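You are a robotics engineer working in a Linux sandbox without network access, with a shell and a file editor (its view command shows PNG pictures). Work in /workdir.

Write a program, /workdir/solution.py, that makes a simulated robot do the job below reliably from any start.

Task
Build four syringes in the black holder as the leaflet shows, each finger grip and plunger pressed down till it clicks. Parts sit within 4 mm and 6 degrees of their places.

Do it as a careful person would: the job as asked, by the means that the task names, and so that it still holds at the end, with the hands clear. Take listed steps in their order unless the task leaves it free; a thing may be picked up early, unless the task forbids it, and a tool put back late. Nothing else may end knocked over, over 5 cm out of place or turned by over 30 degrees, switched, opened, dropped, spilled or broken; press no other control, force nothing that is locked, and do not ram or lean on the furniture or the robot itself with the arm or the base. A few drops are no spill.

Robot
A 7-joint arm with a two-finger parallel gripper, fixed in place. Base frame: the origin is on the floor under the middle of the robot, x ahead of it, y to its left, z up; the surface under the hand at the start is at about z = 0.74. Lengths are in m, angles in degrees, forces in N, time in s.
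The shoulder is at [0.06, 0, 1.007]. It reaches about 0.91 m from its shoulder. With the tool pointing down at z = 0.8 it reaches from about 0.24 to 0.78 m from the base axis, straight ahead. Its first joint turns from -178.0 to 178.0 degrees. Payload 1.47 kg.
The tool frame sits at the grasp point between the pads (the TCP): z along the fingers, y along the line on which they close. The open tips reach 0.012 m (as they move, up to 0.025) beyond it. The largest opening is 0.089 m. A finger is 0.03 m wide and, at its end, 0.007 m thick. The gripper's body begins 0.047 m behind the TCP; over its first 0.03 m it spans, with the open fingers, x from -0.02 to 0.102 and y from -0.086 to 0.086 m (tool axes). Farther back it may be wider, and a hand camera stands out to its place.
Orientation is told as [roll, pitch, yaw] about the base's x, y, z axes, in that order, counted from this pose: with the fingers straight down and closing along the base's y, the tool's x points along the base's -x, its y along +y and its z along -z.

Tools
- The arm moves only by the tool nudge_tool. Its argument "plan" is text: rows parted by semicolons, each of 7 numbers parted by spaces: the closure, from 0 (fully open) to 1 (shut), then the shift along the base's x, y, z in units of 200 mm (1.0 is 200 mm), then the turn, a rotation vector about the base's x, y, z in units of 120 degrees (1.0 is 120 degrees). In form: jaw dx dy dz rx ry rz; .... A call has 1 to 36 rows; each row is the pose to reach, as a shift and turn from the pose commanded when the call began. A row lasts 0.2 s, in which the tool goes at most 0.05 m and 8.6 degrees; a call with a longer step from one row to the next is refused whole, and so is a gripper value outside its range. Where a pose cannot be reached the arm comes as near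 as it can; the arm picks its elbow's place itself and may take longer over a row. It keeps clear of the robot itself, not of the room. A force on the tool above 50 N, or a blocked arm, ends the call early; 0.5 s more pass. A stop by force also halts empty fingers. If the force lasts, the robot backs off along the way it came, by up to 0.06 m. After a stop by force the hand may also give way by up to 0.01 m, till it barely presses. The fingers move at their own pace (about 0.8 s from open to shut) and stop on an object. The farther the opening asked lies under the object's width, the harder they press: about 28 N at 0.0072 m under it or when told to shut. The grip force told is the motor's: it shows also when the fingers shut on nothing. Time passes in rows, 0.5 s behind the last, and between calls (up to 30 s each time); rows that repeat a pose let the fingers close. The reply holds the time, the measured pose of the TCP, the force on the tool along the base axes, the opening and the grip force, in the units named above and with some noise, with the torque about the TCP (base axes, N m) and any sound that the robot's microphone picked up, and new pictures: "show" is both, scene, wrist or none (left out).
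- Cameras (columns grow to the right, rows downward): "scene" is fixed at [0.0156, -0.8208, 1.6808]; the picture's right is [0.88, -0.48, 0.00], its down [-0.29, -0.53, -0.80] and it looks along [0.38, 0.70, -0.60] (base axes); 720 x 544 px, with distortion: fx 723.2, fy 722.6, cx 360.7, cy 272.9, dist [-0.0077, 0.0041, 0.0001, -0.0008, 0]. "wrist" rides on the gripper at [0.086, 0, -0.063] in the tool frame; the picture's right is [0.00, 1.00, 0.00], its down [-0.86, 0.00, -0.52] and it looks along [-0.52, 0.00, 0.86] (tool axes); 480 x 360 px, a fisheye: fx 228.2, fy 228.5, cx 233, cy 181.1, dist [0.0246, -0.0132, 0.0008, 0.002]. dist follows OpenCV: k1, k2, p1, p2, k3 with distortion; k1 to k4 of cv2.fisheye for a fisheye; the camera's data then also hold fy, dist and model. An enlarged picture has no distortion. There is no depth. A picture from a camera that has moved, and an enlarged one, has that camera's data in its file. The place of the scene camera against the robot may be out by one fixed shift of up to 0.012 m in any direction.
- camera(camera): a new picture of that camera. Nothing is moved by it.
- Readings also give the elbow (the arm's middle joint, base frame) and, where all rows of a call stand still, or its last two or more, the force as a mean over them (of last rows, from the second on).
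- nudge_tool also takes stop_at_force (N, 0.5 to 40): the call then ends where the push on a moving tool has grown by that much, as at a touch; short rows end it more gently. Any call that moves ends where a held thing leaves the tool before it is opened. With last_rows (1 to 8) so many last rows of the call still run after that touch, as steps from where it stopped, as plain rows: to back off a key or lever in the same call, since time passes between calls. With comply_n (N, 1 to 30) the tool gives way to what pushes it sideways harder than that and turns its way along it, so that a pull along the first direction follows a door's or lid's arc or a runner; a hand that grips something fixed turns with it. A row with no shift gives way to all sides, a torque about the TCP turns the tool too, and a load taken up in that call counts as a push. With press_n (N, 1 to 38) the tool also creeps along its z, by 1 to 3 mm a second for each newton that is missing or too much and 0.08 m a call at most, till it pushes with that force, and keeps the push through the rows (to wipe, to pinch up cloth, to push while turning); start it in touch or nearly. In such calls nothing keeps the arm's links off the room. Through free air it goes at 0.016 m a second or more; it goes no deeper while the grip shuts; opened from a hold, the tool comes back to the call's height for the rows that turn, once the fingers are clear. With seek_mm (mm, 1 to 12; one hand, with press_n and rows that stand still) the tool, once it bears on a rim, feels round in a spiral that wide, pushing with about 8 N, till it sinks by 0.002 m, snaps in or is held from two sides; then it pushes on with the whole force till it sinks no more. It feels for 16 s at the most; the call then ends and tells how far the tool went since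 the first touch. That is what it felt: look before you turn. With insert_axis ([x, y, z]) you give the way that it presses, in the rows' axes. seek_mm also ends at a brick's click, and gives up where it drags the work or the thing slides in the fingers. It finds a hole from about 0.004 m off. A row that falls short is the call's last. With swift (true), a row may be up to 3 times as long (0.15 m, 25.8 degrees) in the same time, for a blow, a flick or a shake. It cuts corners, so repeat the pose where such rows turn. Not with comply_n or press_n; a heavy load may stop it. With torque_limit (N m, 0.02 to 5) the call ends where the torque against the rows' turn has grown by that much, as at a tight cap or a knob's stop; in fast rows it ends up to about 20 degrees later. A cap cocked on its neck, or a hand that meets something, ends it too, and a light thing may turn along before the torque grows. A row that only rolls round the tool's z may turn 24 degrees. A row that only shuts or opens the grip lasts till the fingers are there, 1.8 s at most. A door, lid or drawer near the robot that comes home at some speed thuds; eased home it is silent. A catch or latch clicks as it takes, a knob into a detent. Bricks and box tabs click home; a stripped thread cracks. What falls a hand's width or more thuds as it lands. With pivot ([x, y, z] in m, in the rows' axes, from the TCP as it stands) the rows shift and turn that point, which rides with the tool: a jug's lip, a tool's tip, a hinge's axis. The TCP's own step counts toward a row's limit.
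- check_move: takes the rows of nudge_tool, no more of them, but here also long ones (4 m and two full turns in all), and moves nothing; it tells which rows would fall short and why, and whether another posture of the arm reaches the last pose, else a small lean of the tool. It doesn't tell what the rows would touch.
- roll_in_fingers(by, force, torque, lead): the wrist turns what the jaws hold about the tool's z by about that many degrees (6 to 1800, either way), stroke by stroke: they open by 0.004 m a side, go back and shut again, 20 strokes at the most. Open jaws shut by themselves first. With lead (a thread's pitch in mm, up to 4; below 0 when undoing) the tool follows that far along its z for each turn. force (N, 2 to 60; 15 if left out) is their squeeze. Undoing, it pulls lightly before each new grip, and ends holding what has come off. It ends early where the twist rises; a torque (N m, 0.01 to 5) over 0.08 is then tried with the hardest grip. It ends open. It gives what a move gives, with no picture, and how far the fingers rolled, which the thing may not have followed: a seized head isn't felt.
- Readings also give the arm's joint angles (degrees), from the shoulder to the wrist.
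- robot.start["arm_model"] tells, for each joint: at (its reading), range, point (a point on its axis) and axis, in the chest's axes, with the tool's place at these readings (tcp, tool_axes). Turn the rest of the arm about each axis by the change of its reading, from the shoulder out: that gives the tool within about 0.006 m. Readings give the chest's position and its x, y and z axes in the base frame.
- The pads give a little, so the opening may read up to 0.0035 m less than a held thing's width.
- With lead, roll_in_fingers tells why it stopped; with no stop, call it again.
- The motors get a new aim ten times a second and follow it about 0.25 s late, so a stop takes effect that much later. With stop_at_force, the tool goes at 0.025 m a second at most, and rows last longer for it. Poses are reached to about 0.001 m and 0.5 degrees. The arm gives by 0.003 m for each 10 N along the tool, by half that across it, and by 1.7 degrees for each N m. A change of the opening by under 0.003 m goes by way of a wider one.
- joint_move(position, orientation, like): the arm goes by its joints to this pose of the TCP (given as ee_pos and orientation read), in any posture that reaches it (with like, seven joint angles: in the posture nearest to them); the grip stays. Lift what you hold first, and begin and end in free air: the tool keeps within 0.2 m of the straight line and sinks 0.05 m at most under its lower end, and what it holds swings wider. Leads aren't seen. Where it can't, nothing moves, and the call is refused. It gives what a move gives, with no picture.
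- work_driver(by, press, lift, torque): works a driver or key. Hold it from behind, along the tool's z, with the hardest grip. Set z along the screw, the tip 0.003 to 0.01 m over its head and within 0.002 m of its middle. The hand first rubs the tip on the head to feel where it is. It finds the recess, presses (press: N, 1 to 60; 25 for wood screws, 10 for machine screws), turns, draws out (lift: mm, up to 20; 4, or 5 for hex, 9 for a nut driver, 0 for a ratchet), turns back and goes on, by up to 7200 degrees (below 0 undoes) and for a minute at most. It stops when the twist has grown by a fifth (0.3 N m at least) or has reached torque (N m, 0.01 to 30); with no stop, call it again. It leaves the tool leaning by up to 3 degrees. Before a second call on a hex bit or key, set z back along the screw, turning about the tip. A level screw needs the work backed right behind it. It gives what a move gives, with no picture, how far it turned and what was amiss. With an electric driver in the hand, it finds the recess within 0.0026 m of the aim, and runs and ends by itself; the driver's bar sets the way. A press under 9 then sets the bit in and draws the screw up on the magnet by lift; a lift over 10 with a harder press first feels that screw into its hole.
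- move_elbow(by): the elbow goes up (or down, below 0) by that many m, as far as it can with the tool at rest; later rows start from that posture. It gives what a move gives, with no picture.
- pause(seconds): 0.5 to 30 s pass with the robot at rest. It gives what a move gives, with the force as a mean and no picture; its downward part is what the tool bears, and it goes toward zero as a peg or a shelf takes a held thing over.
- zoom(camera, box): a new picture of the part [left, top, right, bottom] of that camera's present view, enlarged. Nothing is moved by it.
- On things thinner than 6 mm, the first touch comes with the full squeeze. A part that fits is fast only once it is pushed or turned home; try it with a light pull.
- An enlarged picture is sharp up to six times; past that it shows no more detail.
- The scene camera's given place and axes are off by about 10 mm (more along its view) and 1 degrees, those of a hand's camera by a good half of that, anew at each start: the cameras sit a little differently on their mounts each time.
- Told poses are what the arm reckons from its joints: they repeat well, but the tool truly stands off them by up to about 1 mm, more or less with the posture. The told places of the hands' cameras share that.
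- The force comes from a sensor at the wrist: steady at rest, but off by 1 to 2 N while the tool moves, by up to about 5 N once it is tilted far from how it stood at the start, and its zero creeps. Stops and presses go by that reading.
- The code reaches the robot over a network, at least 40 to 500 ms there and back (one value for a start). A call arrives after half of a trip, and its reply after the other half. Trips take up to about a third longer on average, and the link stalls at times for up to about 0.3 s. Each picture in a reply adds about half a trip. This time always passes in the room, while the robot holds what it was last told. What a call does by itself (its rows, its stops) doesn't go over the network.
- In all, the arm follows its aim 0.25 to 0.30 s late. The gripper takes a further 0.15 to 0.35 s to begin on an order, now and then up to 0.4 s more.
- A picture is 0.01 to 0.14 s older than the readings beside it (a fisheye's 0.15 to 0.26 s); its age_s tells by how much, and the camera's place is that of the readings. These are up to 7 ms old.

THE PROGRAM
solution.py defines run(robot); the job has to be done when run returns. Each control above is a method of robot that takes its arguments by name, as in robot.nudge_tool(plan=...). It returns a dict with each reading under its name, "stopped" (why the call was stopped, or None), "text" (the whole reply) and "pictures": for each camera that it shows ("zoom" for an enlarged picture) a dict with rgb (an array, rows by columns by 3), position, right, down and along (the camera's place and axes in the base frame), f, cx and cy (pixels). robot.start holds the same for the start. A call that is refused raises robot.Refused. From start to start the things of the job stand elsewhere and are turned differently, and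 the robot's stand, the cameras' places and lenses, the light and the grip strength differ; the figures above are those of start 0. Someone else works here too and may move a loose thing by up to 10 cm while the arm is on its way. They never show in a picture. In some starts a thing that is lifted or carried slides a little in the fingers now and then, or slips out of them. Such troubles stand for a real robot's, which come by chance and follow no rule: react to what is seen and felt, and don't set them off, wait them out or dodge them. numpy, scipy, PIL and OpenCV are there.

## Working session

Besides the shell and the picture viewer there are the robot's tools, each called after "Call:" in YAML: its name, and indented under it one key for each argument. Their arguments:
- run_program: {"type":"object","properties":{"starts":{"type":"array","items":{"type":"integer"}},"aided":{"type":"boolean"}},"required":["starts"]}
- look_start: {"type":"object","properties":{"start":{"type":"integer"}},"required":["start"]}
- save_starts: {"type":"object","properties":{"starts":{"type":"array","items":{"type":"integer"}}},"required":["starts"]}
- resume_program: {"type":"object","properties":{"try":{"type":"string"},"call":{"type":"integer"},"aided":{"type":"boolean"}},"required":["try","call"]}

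Start 0 reads:
clock: 0.0
ee_pos: [0.4291, 0.319, 1.0292]
orientation: [0.0, -0.1, 0.1]
wrist_force: [0.0, 0.0, 0.0]
torque: [0.0, 0.0, 0.0]
width: 0.0888
grasp_force: 0.1
joint angles: [38.7, 1.6, 2.2, 104.8, -0.2, 73.5, -139.2]
elbow: [0.1059, 0.0399, 1.2982]
chest position: [0.0002, 0.0, 1.007]
chest axes: [[1.0, 0.0, 0.0], [0.0, 1.0, 0.0], [0.0, 0.0, 1.0]]
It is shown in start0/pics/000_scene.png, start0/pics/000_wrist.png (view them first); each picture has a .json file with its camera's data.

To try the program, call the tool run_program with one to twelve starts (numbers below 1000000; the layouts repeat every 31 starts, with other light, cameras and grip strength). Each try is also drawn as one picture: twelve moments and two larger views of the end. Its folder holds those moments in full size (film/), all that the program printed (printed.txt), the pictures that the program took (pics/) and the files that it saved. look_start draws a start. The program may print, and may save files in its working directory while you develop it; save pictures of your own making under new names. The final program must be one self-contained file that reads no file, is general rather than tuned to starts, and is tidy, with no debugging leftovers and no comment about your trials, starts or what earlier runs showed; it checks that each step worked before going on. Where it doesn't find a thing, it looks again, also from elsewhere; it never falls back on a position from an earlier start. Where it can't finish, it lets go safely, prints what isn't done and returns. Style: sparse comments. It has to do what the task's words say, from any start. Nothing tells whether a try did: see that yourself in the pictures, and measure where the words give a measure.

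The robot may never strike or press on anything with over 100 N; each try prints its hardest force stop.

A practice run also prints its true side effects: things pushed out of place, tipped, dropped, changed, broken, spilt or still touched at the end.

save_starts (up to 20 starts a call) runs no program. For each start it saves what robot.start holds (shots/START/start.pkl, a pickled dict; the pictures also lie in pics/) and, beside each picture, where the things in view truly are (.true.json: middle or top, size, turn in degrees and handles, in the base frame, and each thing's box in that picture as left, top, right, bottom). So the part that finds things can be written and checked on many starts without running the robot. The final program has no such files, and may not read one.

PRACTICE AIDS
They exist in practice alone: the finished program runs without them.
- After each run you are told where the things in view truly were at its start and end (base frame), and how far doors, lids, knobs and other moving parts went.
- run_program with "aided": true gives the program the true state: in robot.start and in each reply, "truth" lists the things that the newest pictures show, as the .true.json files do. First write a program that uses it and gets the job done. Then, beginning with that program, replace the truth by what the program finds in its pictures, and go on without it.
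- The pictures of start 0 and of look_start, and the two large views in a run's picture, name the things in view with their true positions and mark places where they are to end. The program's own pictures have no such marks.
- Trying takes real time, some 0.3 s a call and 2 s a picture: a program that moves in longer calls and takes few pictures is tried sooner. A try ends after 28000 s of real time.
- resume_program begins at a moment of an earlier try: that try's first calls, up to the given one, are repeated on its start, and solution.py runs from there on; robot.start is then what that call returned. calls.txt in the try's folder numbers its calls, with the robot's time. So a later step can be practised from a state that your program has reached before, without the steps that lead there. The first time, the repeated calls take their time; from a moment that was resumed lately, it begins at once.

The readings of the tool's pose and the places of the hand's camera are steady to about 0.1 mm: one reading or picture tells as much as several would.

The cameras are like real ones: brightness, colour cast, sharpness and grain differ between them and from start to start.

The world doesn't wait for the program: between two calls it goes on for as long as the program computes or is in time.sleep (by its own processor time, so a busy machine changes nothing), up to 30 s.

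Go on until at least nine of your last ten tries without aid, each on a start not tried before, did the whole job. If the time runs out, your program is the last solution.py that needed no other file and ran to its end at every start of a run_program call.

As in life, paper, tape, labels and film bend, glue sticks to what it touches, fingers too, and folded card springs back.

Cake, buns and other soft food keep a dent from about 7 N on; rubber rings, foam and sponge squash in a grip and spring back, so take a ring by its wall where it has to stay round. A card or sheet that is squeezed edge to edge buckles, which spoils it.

```bash
cd /workdir; ls -laR . | head -50; cat start0/pics/*.json; nproc; free -g; python3 -V
```

```text
.:
total 16
drwxr-xr-x  4 agent agent 4096 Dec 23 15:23 .
drwxr-xr-x 22 root  root  4096 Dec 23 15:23 ..
drwxr-xr-x  2 agent agent 4096 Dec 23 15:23 pics
drwxr-xr-x  3 agent agent 4096 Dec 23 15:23 start0

./pics:
total 8
drwxr-xr-x 2 agent agent 4096 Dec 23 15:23 .
drwxr-xr-x 4 agent agent 4096 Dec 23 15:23 ..

./start0:
total 12
drwxr-xr-x 3 agent agent 4096 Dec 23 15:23 .
drwxr-xr-x 4 agent agent 4096 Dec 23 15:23 ..
drwxr-xr-x 2 agent agent 4096 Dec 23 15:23 pics

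./start0/pics:
total 756
drwxr-xr-x 2 agent agent   4096 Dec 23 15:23 .
drwxr-xr-x 3 agent agent   4096 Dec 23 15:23 ..
-rw-r--r-- 1 agent agent    277 Jan  1  1970 000_scene.json
-rw-r--r-- 1 agent agent 505421 Jan  1  1970 000_scene.png
-rw-r--r-- 1 agent agent    268 Jan  1  1970 000_wrist.json
-rw-r--r-- 1 agent agent 247760 Jan  1  1970 000_wrist.png
{"position": [0.0156, -0.8208, 1.6808], "right": [0.8782, -0.4783, 0.0], "down": [-0.2894, -0.5313, -0.7962], "along": [0.3808, 0.6993, -0.605], "f": 723.2, "cx": 360.7, "cy": 272.9, "fy": 722.6, "dist": [-0.0077, 0.0041, 0.0001, -0.0008, 0], "model": "radial", "age_s": 0.033}{"position": [0.3422, 0.3196, 1.0924], "right": [-0.0019, 1.0, 0.0005], "down": [0.8547, 0.0014, 0.519], "along": [0.519, 0.0014, -0.8547], "f": 228.2, "cx": 233.0, "cy": 181.1, "fy": 228.5, "dist": [0.0246, -0.0132, 0.0008, 0.002], "model": "fisheye", "age_s": 0.189}2
               total        used        free      shared  buff/cache   available
Mem:               3           0           3           0           0           3
Swap:              0           0           0
Python 3.13.15
```

View /workdir/start0/pics/000_scene.png

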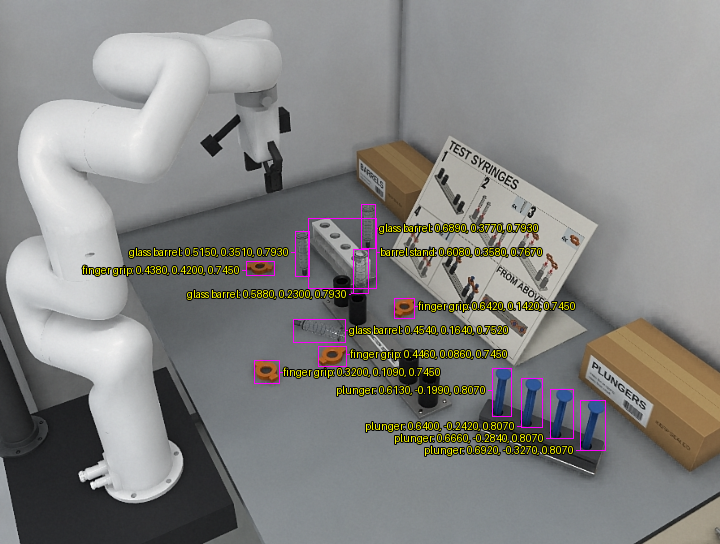

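View /workdir/start0/pics/000_wrist.png

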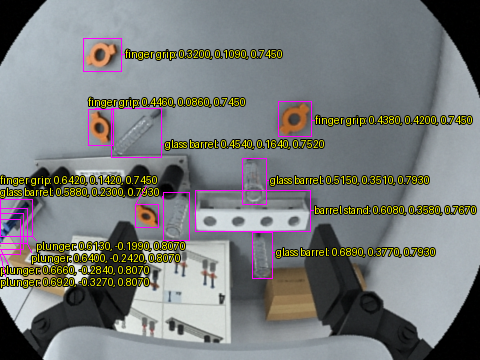

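```bash
cd /workdir; cat > solution.py <<'EOF'
import numpy as np
from PIL import Image
def run(robot):
    s=robot.start
    for k,v in s.items():
        if k!='pictures': print(k, v)
    for k,p in s['pictures'].items():
        print(k,{a:b for a,b in p.items() if a!='rgb'})
    for box in ([385,130,605,370],[420,135,540,235],[490,170,600,290],[385,200,490,320],[450,250,570,370],[320,260,460,425],[280,195,400,300],[240,305,360,395],[470,355,620,490]):
        r=robot.zoom(camera='scene',box=box)
        print(r['text'], r['pictures']['zoom']['rgb'].shape)
    print([m for m in dir(robot) if not m.startswith('_')])
EOF
```

```text
(no output)
```

Call:
run_program:
  starts: [0]
  aided: true

```text
start 0: the program ran to its end; ended at 1 s after 9 calls; force stops 0; side effects: none; picture: runs/001_start0/film.png
truly, at the start (base frame, m): glass barrel middle [0.515, 0.351, 0.793], turned 159.0 degrees; glass barrel middle [0.588, 0.23, 0.793], turned -63.0 degrees; glass barrel middle [0.689, 0.377, 0.793], turned 24.0 degrees; glass barrel middle [0.454, 0.164, 0.752], turned 38.0 degrees; finger grip middle [0.446, 0.086, 0.745], turned 12.0 degrees; plunger middle [0.613, -0.199, 0.807], turned -58.0 degrees; finger grip middle [0.438, 0.42, 0.745], turned 143.0 degrees; plunger middle [0.64, -0.242, 0.807], turned -38.0 degrees; finger grip middle [0.32, 0.109, 0.745], turned -79.0 degrees; plunger middle [0.666, -0.284, 0.807], turned -18.0 degrees; finger grip middle [0.642, 0.142, 0.745], turned 28.0 degrees; plunger middle [0.692, -0.327, 0.807], turned 2.0 degrees; barrel stand middle [0.608, 0.358, 0.767], turned 0.0 degrees
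truly, at the end (base frame, m): glass barrel middle [0.515, 0.351, 0.793], turned 159.0 degrees; glass barrel middle [0.588, 0.23, 0.793], turned -63.0 degrees; glass barrel middle [0.689, 0.377, 0.793], turned 24.0 degrees; glass barrel middle [0.454, 0.164, 0.752], turned 38.0 degrees; finger grip middle [0.446, 0.086, 0.745], turned 12.0 degrees; plunger middle [0.613, -0.199, 0.807], turned -58.0 degrees; finger grip middle [0.438, 0.42, 0.745], turned 143.0 degrees; plunger middle [0.64, -0.242, 0.807], turned -38.0 degrees; finger grip middle [0.32, 0.109, 0.745], turned -79.0 degrees; plunger middle [0.666, -0.284, 0.807], turned -18.0 degrees; finger grip middle [0.642, 0.142, 0.745], turned 28.0 degrees; plunger middle [0.692, -0.327, 0.807], turned 2.0 degrees; barrel stand middle [0.608, 0.358, 0.767], turned 0.0 degrees
entre': [0.666, -0.284, 0.807], 'size': [0.025, 0.025, 0.11], 'yaw': -18.0, 'tilt': 0, 'foot_top_z': [0.752, 0.862]}, {'name': 'finger grip', 'centre': [0.642, 0.142, 0.745], 'size': [0.058, 0.039, 0.01], 'yaw': 28.0, 'tilt': 0, 'foot_top_z': [0.74, 0.75]}, {'name': 'plunger', 'centre': [0.692, -0.327, 0.807], 'size': [0.025, 0.025, 0.11], 'yaw': 2.0, 'tilt': 0, 'foot_top_z': [0.752, 0.862]}, {'name': 'barrel stand', 'centre': [0.608, 0.358, 0.767], 'size': [0.068, 0.204, 0.055], 'yaw': 0.0, 'tilt': 0, 'foot_top_z': [0.74, 0.795]}]
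arm_model {'at': [38.68, 1.65, 2.24, 104.79, -0.15, 73.48, -139.15], 'range': [[-175.0, 175.0], [-116.0, 118.0], [-175.0, 175.0], [-3.0, 181.0], [-175.0, 175.0], [-95.0, 178.0], [-175.0, 175.0]], 'point': [[0.06, 0.0, 0.0], [0.06, 0.0, 0.0], [0.0666, 0.0053, 0.2929], [0.1062, 0.0396, 0.2914], [0.371, 0.2691, 0.2688], [0.371, 0.2691, 0.2688], [0.4286, 0.319, 0.1719]], 'axis': [[0.0, 0.0, 1.0], [-0.6249, 0.7807, 0.0], [0.0224, 0.0179, 0.9996], [-0.6549, 0.7557, 0.0011], [0.7246, 0.6284, -0.2829], [-0.6555, 0.7552, -0.0014], [0.0021, -0.0001, -1.0]], 'slides': [False, False, False, False, False, False, False], 'tcp': [0.429, 0.3189, 0.0221], 'tool_axes': [[-1.0, -0.0019, -0.0021], [-0.0019, 1.0, -0.0001], [0.0021, -0.0001, -1.0]]}
scene {'position': array([ 0.0156, -0.8208,  1.6808]), 'right': array([ 0.8782, -0.4783,  0.    ]), 'down': array([-0.2894, -0.5313, -0.7962]), 'along': array([ 0.3808,  0.6993, -0.605 ]), 'f': 723.2, 'cx': 360.7, 'cy': 272.9, 'fy': 722.6, 'dist': array([-0.0077,  0.0041,  0.0001, -0.0008,  0.    ]), 'model': 'radial', 'age_s': 0.033}
wrist {'position': array([0.3422, 0.3196, 1.0924]), 'right': array([-1.9e-03,  1.0e+00,  5.0e-04]), 'down': array([0.8547, 0.0014, 0.519 ]), 'along': array([ 0.519 ,  0.0014, -0.8547]), 'f': 228.2, 'cx': 233.0, 'cy': 181.1, 'fy': 228.5, 'dist': array([ 0.0246, -0.0132,  0.0008,  0.002 ]), 'model': 'fisheye', 'age_s': 0.189}
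2.27 times; it has an f, cx and cy of its own (546, 720, 3)
5.45 times; it has an f, cx and cy of its own (546, 720, 3)
4.54 times; it has an f, cx and cy of its own (546, 720, 3)
4.55 times; it has an f, cx and cy of its own (546, 720, 3)
4.54 times; it has an f, cx and cy of its own (546, 720, 3)
3.31 times; it has an f, cx and cy of its own (546, 720, 3)
5.20 times; it has an f, cx and cy of its own (546, 720, 3)
6.00 times; it has an f, cx and cy of its own (546, 720, 3)
4.03 times; it has an f, cx and cy of its own (546, 720, 3)
['Refused', 'start']
```

Call:
save_starts:
  starts: [0,1,2,3,4,5,6,7,8,9,10,11,12,13,14,15]

```text
shots/0: start.pkl, pics/000_scene.true.json, pics/000_wrist.true.json
shots/1: start.pkl, pics/000_scene.true.json, pics/000_wrist.true.json
shots/2: start.pkl, pics/000_scene.true.json, pics/000_wrist.true.json
shots/3: start.pkl, pics/000_scene.true.json, pics/000_wrist.true.json
shots/4: start.pkl, pics/000_scene.true.json, pics/000_wrist.true.json
shots/5: start.pkl, pics/000_scene.true.json, pics/000_wrist.true.json
shots/6: start.pkl, pics/000_scene.true.json, pics/000_wrist.true.json
shots/7: start.pkl, pics/000_scene.true.json, pics/000_wrist.true.json
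shots/8: start.pkl, pics/000_scene.true.json, pics/000_wrist.true.json
shots/9: start.pkl, pics/000_scene.true.json, pics/000_wrist.true.json
shots/10: start.pkl, pics/000_scene.true.json, pics/000_wrist.true.json
shots/11: start.pkl, pics/000_scene.true.json, pics/000_wrist.true.json
shots/12: start.pkl, pics/000_scene.true.json, pics/000_wrist.true.json
shots/13: start.pkl, pics/000_scene.true.json, pics/000_wrist.true.json
shots/14: start.pkl, pics/000_scene.true.json, pics/000_wrist.true.json
shots/15: start.pkl, pics/000_scene.true.json, pics/000_wrist.true.json
```

```bash
cd /workdir; ls -R runs/001_start0; cat runs/001_start0/printed.txt | head -30; cat runs/001_start0/calls.txt; cat shots/0/pics/000_scene.true.json; ls -R shots/0
```

```text
runs/001_start0:
calls.txt
film
film.png
pics
printed.txt
solution.py

runs/001_start0/film:
00_0s.png
01_0s.png
02_0s.png
03_0s.png
04_0s.png
05_0s.png
06_1s.png
07_1s.png
08_1s.png
09_1s.png
10_1s.png
11_1s.png

runs/001_start0/pics:
000_scene.json
000_scene.png
000_wrist.json
000_wrist.png
001_zoom.json
001_zoom.png
002_zoom.json
002_zoom.png
003_zoom.json
003_zoom.png
004_zoom.json
004_zoom.png
005_zoom.json
005_zoom.png
006_zoom.json
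006_zoom.png
007_zoom.json
007_zoom.png
008_zoom.json
008_zoom.png
009_zoom.json
009_zoom.png
stopped None
text clock: 0.0
ee_pos: [0.4291, 0.319, 1.0292]
orientation: [0.0, -0.1, 0.1]
wrist_force: [0.0, 0.0, 0.0]
torque: [0.0, 0.0, 0.0]
width: 0.0888
grasp_force: 0.1
joint angles: [38.7, 1.6, 2.2, 104.8, -0.2, 73.5, -139.2]
elbow: [0.1059, 0.0399, 1.2982]
chest position: [0.0002, 0.0, 1.007]
chest axes: [[1.0, 0.0, 0.0], [0.0, 1.0, 0.0], [0.0, 0.0, 1.0]]
clock 0.0
ee_pos [0.4291, 0.319, 1.0292]
orientation [0.0, -0.1, 0.1]
wrist_force [0.0, 0.0, 0.0]
torque [0.0, 0.0, 0.0]
width 0.0888
grasp_force 0.1
joint angles [38.7, 1.6, 2.2, 104.8, -0.2, 73.5, -139.2]
elbow [0.1059, 0.0399, 1.2982]
chest position [0.0002, 0.0, 1.007]
chest axes [[1.0, 0.0, 0.0], [0.0, 1.0, 0.0], [0.0, 0.0, 1.0]]
truth [{'name': 'glass barrel', 'centre': [0.515, 0.351, 0.793], 'size': [0.032, 0.032, 0.107], 'yaw': 159.0, 'tilt': 0, 'foot_top_z': [0.74, 0.847]}, {'name': 'glass barrel', 'centre': [0.588, 0.23, 0.793], 'size': [0.032, 0.032, 0.107], 'yaw': -63.0, 'tilt': 0, 'foot_top_z': [0.74, 0.847]}, {'name': 'glass barrel', 'centre': [0.689, 0.377, 0.793], 'size': [0.032, 0.032, 0.107], 'yaw': 24.0, 'tilt': 0, 'foot_top_z': [0.74, 0.847]}, {'name': 'glass barrel', 'centre': [0.454, 0.164, 0.752], 'size': [0.032, 0.032, 0.107], 'yaw': 38.0, 'tilt': 87, 'foot_top_z': [0.729, 0.776]}, {'name': 'finger grip', 'centre': [0.446, 0.086, 0.745], 'size': [0.058, 0.039, 0.01], 'yaw': 12.0, 'tilt': 0, 'foot_top_z': [0.74, 0.75]}, {'name': 'plunger', 'centre': [0.613, -0.199, 0.807], 'size': [0.025, 0.025, 0.11], 'yaw': -58.0, 'tilt': 0, 'foot_top_z': [0.752, 0.862]}, {'name': 'finger grip', 'centre': [0.438, 0.42, 0.745], 'size': [0.058, 0.039, 0.01], 'yaw': 143.0, 'tilt': 0, 'foot_top_z': [0.74, 0.75]}, {'name':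 'plunger', 'centre': [0.64, -0.242, 0.807], 'size': [0.025, 0.025, 0.11], 'yaw': -38.0, 'tilt': 0, 'foot_top_z': [0.752, 0.862]}, {'name': 'finger grip', 'centre': [0.32, 0.109, 0.745], 'size': [0.058, 0.039, 0.01], 'yaw': -79.0, 'tilt': 0, 'foot_top_z': [0.74, 0.75]}, {'name': 'plunger', 'centre': [0.666, -0.284, 0.807], 'size': [0.025, 0.025, 0.11], 'yaw': -18.0, 'tilt': 0, 'foot_top_z': [0.752, 0.862]}, {'name': 'finger grip', 'centre': [0.642, 0.142, 0.745], 'size': [0.058, 0.039, 0.01], 'yaw': 28.0, 'tilt': 0, 'foot_top_z': [0.74, 0.75]}, {'name': 'plunger', 'centre': [0.692, -0.327, 0.807], 'size': [0.025, 0.025, 0.11], 'yaw': 2.0, 'tilt': 0, 'foot_top_z': [0.752, 0.862]}, {'name': 'barrel stand', 'centre': [0.608, 0.358, 0.767], 'size': [0.068, 0.204, 0.055], 'yaw': 0.0, 'tilt': 0, 'foot_top_z': [0.74, 0.795]}]
arm_model {'at': [38.68, 1.65, 2.24, 104.79, -0.15, 73.48, -139.15], 'range': [[-175.0, 175.0], [-116.0, 118.0], [-175.0, 175.0], [-3.0, 181.0], [-175.0, 175.0], [-95.0, 178.0], [-175.0, 175.0]], 'point': [[0.06, 0.0, 0.0], [0.06, 0.0, 0.0], [0.0666, 0.0053, 0.2929], [0.1062, 0.0396, 0.2914], [0.371, 0.2691, 0.2688], [0.371, 0.2691, 0.2688], [0.4286, 0.319, 0.1719]], 'axis': [[0.0, 0.0, 1.0], [-0.6249, 0.7807, 0.0], [0.0224, 0.0179, 0.9996], [-0.6549, 0.7557, 0.0011], [0.7246, 0.6284, -0.2829], [-0.6555, 0.7552, -0.0014], [0.0021, -0.0001, -1.0]], 'slides': [False, False, False, False, False, False, False], 'tcp': [0.429, 0.3189, 0.0221], 'tool_axes': [[-1.0, -0.0019, -0.0021], [-0.0019, 1.0, -0.0001], [0.0021, -0.0001, -1.0]]}
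scene {'position': array([ 0.0156, -0.8208,  1.6808]), 'right': array([ 0.8782, -0.4783,  0.    ]), 'down': array([-0.2894, -0.5313, -0.7962]), 'along': array([ 0.3808,  0.6993, -0.605 ]), 'f': 723.2, 'cx': 360.7, 'cy': 272.9, 'fy': 722.6, 'dist': array([-0.0077,  0.0041,  0.0001, -0.0008,  0.    ]), 'model': 'radial', 'age_s': 0.033}
wrist {'position': array([0.3422, 0.3196, 1.0924]), 'right': array([-1.9e-03,  1.0e+00,  5.0e-04]), 'down': array([0.8547, 0.0014, 0.519 ]), 'along': array([ 0.519 ,  0.0014, -0.8547]), 'f': 228.2, 'cx': 233.0, 'cy': 181.1, 'fy': 228.5, 'dist': array([ 0.0246, -0.0132,  0.0008,  0.002 ]), 'model': 'fisheye', 'age_s': 0.189}
2.27 times; it has an f, cx and cy of its own (546, 720, 3)
5.45 times; it has an f, cx and cy of its own (546, 720, 3)
4.54 times; it has an f, cx and cy of its own (546, 720, 3)
1 0.1 s zoom
2 0.1 s zoom
3 0.2 s zoom
4 0.4 s zoom
5 0.5 s zoom
6 0.6 s zoom
7 0.7 s zoom
8 0.8 s zoom
9 0.9 s zoom
{"time_s": 0.0, "things": [{"name": "glass barrel", "centre": [0.515, 0.351, 0.793], "size": [0.032, 0.032, 0.107], "yaw": 159.0, "tilt": 0, "foot_top_z": [0.74, 0.847], "box": [295, 231, 309, 276]}, {"name": "glass barrel", "centre": [0.588, 0.23, 0.793], "size": [0.032, 0.032, 0.107], "yaw": -63.0, "tilt": 0, "foot_top_z": [0.74, 0.847], "box": [353, 249, 368, 293]}, {"name": "glass barrel", "centre": [0.689, 0.377, 0.793], "size": [0.032, 0.032, 0.107], "yaw": 24.0, "tilt": 0, "foot_top_z": [0.74, 0.847], "box": [361, 204, 375, 248]}, {"name": "glass barrel", "centre": [0.454, 0.164, 0.752], "size": [0.032, 0.032, 0.107], "yaw": 38.0, "tilt": 87, "foot_top_z": [0.729, 0.776], "box": [293, 319, 345, 342]}, {"name": "finger grip", "centre": [0.446, 0.086, 0.745], "size": [0.058, 0.039, 0.01], "yaw": 12.0, "tilt": 0, "foot_top_z":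 [0.74, 0.75], "box": [318, 346, 346, 366]}, {"name": "plunger", "centre": [0.613, -0.199, 0.807], "size": [0.025, 0.025, 0.11], "yaw": -58.0, "tilt": 0, "foot_top_z": [0.752, 0.862], "box": [492, 368, 511, 416]}, {"name": "finger grip", "centre": [0.438, 0.42, 0.745], "size": [0.058, 0.039, 0.01], "yaw": 143.0, "tilt": 0, "foot_top_z": [0.74, 0.75], "box": [246, 261, 274, 275]}, {"name": "plunger", "centre": [0.64, -0.242, 0.807], "size": [0.025, 0.025, 0.11], "yaw": -38.0, "tilt": 0, "foot_top_z": [0.752, 0.862], "box": [521, 378, 542, 427]}, {"name": "finger grip", "centre": [0.32, 0.109, 0.745], "size": [0.058, 0.039, 0.01], "yaw": -79.0, "tilt": 0, "foot_top_z": [0.74, 0.75], "box": [254, 360, 279, 383]}, {"name": "plunger", "centre": [0.666, -0.284, 0.807], "size": [0.025, 0.025, 0.11], "yaw": -18.0, "tilt": 0, "foot_top_z": [0.752, 0.862], "box": [550, 389, 573, 438]}, {"name": "finger grip", "centre": [0.642, 0.142, 0.745], "size": [0.058, 0.039, 0.01], "yaw": 28.0, "tilt": 0, "foot_top_z": [0.74, 0.75], "box": [394, 298, 414, 318]}, {"name": "plunger", "centre": [0.692, -0.327, 0.807], "size": [0.025, 0.025, 0.11], "yaw": 2.0, "tilt": 0, "foot_top_z": [0.752, 0.862], "box": [580, 400, 605, 450]}, {"name": "barrel stand", "centre": [0.608, 0.358, 0.767], "size": [0.068, 0.204, 0.055], "yaw": 0.0, "tilt": 0, "foot_top_z": [0.74, 0.795], "box": [308, 218, 376, 288]}]}shots/0:
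pics
start.pkl

shots/0/pics:
000_scene.json
000_scene.png
000_scene.true.json
000_wrist.json
000_wrist.png
000_wrist.true.json
```

View /workdir/runs/001_start0/pics/001_zoom.png

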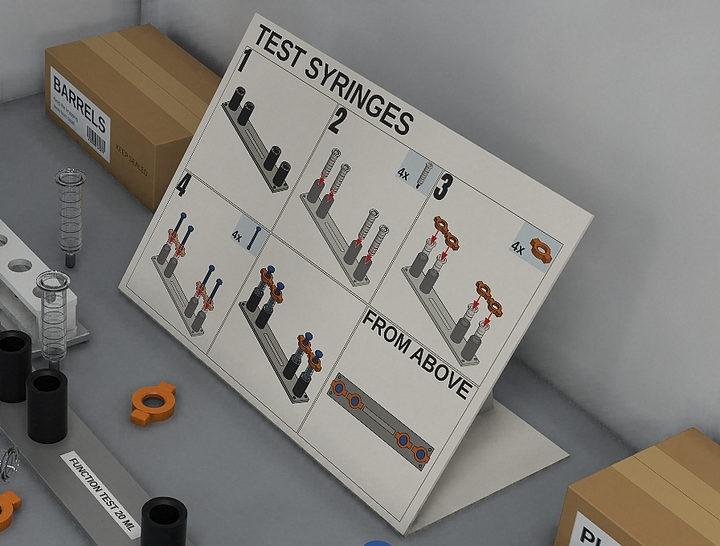

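View /workdir/runs/001_start0/pics/006_zoom.png

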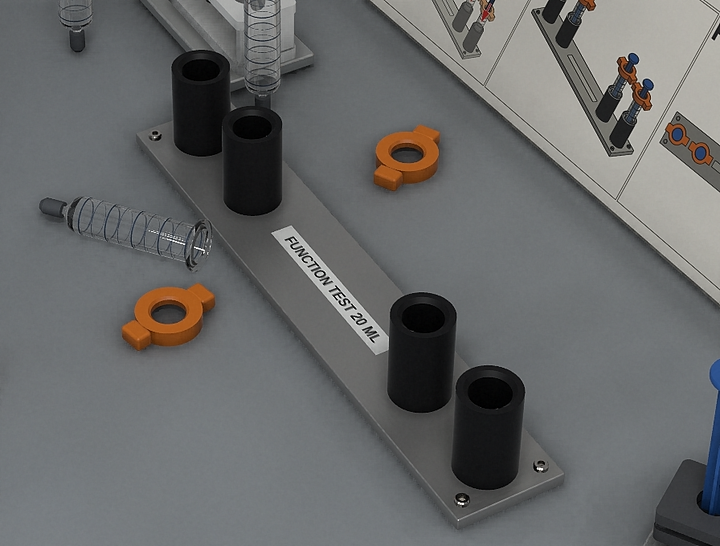

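View /workdir/runs/001_start0/pics/007_zoom.png

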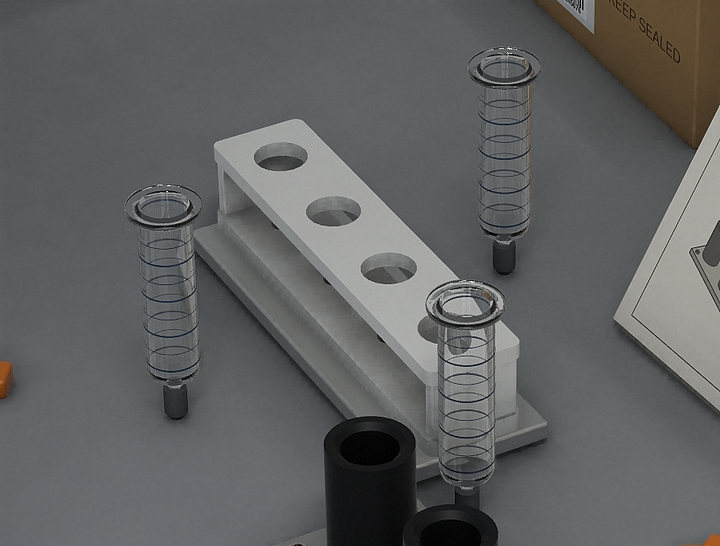

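View /workdir/runs/001_start0/pics/008_zoom.png

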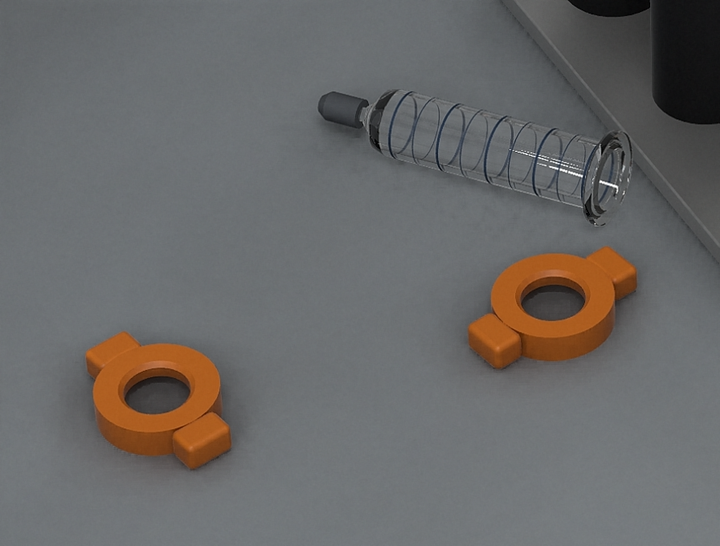

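View /workdir/runs/001_start0/pics/009_zoom.png

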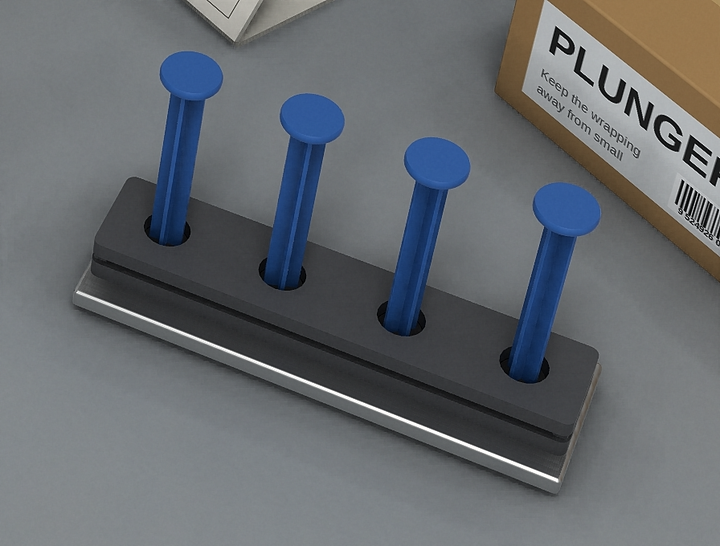

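```bash
cd /workdir; cat > sheet.py <<'EOF'
import sys, pickle, numpy as np, cv2
def sheet(ims, cols, name, labels=None):
    h=max(i.shape[0] for i in ims); w=max(i.shape[1] for i in ims)
    rows=(len(ims)+cols-1)//cols
    out=np.zeros((rows*h,cols*w,3),np.uint8)
    for k,i in enumerate(ims):
        r,c=divmod(k,cols); out[r*h:r*h+i.shape[0],c*w:c*w+i.shape[1]]=i
        if labels is not None: cv2.putText(out,str(labels[k]),(c*w+3,r*h+16),0,0.55,(255,255,0),1,cv2.LINE_AA)
    cv2.imwrite(name,out[:,:,::-1])
EOF
mkdir -p v; python3 -c "
from sheet import *
S=[pickle.load(open(f'shots/{i}/start.pkl','rb')) for i in range(16)]
sheet([s['pictures']['scene']['rgb'] for s in S[1:7]],3,'v/a.png',range(1,7))
sheet([s['pictures']['scene']['rgb'] for s in S[7:13]],3,'v/b.png',range(7,13))
for i,s in enumerate(S): print(i,s['ee_pos'],s['orientation'],s['joint angles'],s['chest position'],s['pictures']['scene']['position'],s['pictures']['scene']['f'],s['pictures']['wrist']['f'])
"
```

```text
0 [0.4291, 0.319, 1.0292] [0.0, -0.1, 0.1] [38.7, 1.6, 2.2, 104.8, -0.2, 73.5, -139.2] [0.0002, 0.0, 1.007] [ 0.0156 -0.8208  1.6808] 723.2 228.2
1 [0.4535, -0.0918, 1.0425] [0.0, -0.1, 0.0] [-41.4, -16.3, 24.8, 119.7, 7.0, 75.2, 160.6] [-0.0, 0.0001, 1.0071] [0.2052 0.3324 1.7705] 583.1 228.2
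2 [0.456, -0.2719, 1.0649] [0.0, 0.0, 0.0] [-32.4, 0.2, -2.0, 100.6, 0.0, 79.2, 145.5] [-0.0002, -0.0, 1.007] [ 0.3764 -0.0129  1.8258] 591.5 228.2
3 [0.37, 0.1285, 1.0066] [0.0, 0.0, 0.0] [64.3, -34.4, -33.8, 135.9, -19.0, 74.6, -139.4] [0.0001, -0.0002, 1.007] [ 0.2186 -0.0998  1.8858] 662.1 228.2
4 [0.44, -0.061, 1.0127] [0.0, 0.0, 0.0] [73.0, -49.6, -59.6, 124.3, -41.1, 87.3, -152.5] [-0.0, 0.0, 1.007] [0.1643 0.2545 1.7848] 655.6 228.2
5 [0.471, 0.2136, 1.06] [0.0, 0.0, 0.0] [26.9, -3.2, 0.5, 105.2, 0.0, 78.0, -152.5] [0.0, -0.0001, 1.0071] [-0.1095 -0.7818  1.6869] 723.2 228.2
6 [0.3217, 0.2967, 1.0423] [0.0, 0.0, 0.0] [47.0, -16.2, 1.4, 121.2, 0.4, 75.0, -131.8] [0.0001, 0.0001, 1.0069] [ 0.1352 -0.3118  1.6577] 596.4 228.2
7 [0.4229, -0.028, 1.0117] [-0.2, -0.1, 0.1] [75.6, -53.7, -56.2, 127.8, -42.2, 89.4, -145.5] [-0.0001, 0.0, 1.0069] [0.276  0.3942 1.8106] 497.2 228.2
8 [0.401, -0.1219, 1.1048] [-0.1, -0.1, 0.0] [-94.0, -42.7, 48.2, 114.0, 30.6, 96.4, 129.3] [-0.0, -0.0001, 1.0069] [0.1636 0.5832 1.5334] 536.9 228.2
9 [0.3709, 0.0778, 1.0717] [0.0, 0.0, 0.1] [70.4, -43.3, -37.9, 126.7, -24.9, 89.9, -139.1] [0.0001, -0.0001, 1.0071] [0.1503 0.0163 2.064 ] 723.2 228.2
10 [0.3703, -0.2051, 1.0803] [0.0, 0.0, 0.0] [-37.1, -20.6, 3.0, 118.9, 1.0, 81.8, 145.5] [-0.0001, -0.0, 1.0071] [0.3627 0.0865 1.8557] 598.3 228.2
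11 [0.4594, 0.055, 1.0307] [0.0, 0.0, 0.0] [50.4, -18.8, -37.0, 121.4, -11.6, 74.1, -161.9] [0.0, -0.0001, 1.007] [ 0.2434 -0.1646  1.8303] 511.5 228.2
12 [0.3981, -0.1717, 1.0519] [-0.1, 0.2, 0.1] [-38.5, -19.6, 9.8, 122.4, 3.2, 77.1, 150.0] [-0.0001, -0.0, 1.007] [0.2981 0.309  1.8181] 460.0 228.2
13 [0.4434, -0.1556, 1.0841] [0.0, 0.0, 0.0] [-45.6, -13.5, 20.4, 110.9, 4.7, 81.8, 153.7] [-0.0001, 0.0001, 1.0068] [0.3014 0.1565 1.7673] 506.8 228.2
14 [0.4437, 0.1682, 1.0417] [0.0, 0.0, 0.1] [95.0, -26.7, -58.9, 116.0, -23.0, 79.5, -136.6] [-0.0003, 0.0, 1.0069] [0.3959 0.1335 1.746 ] 531.7 228.2
15 [0.3432, 0.4093, 1.1078] [0.0, 0.0, 0.0] [54.9, 4.6, 0.4, 88.3, 0.0, 87.1, -124.6] [-0.0, -0.0, 1.0071] [0.3829 0.1685 1.7589] 641.5 228.2
```

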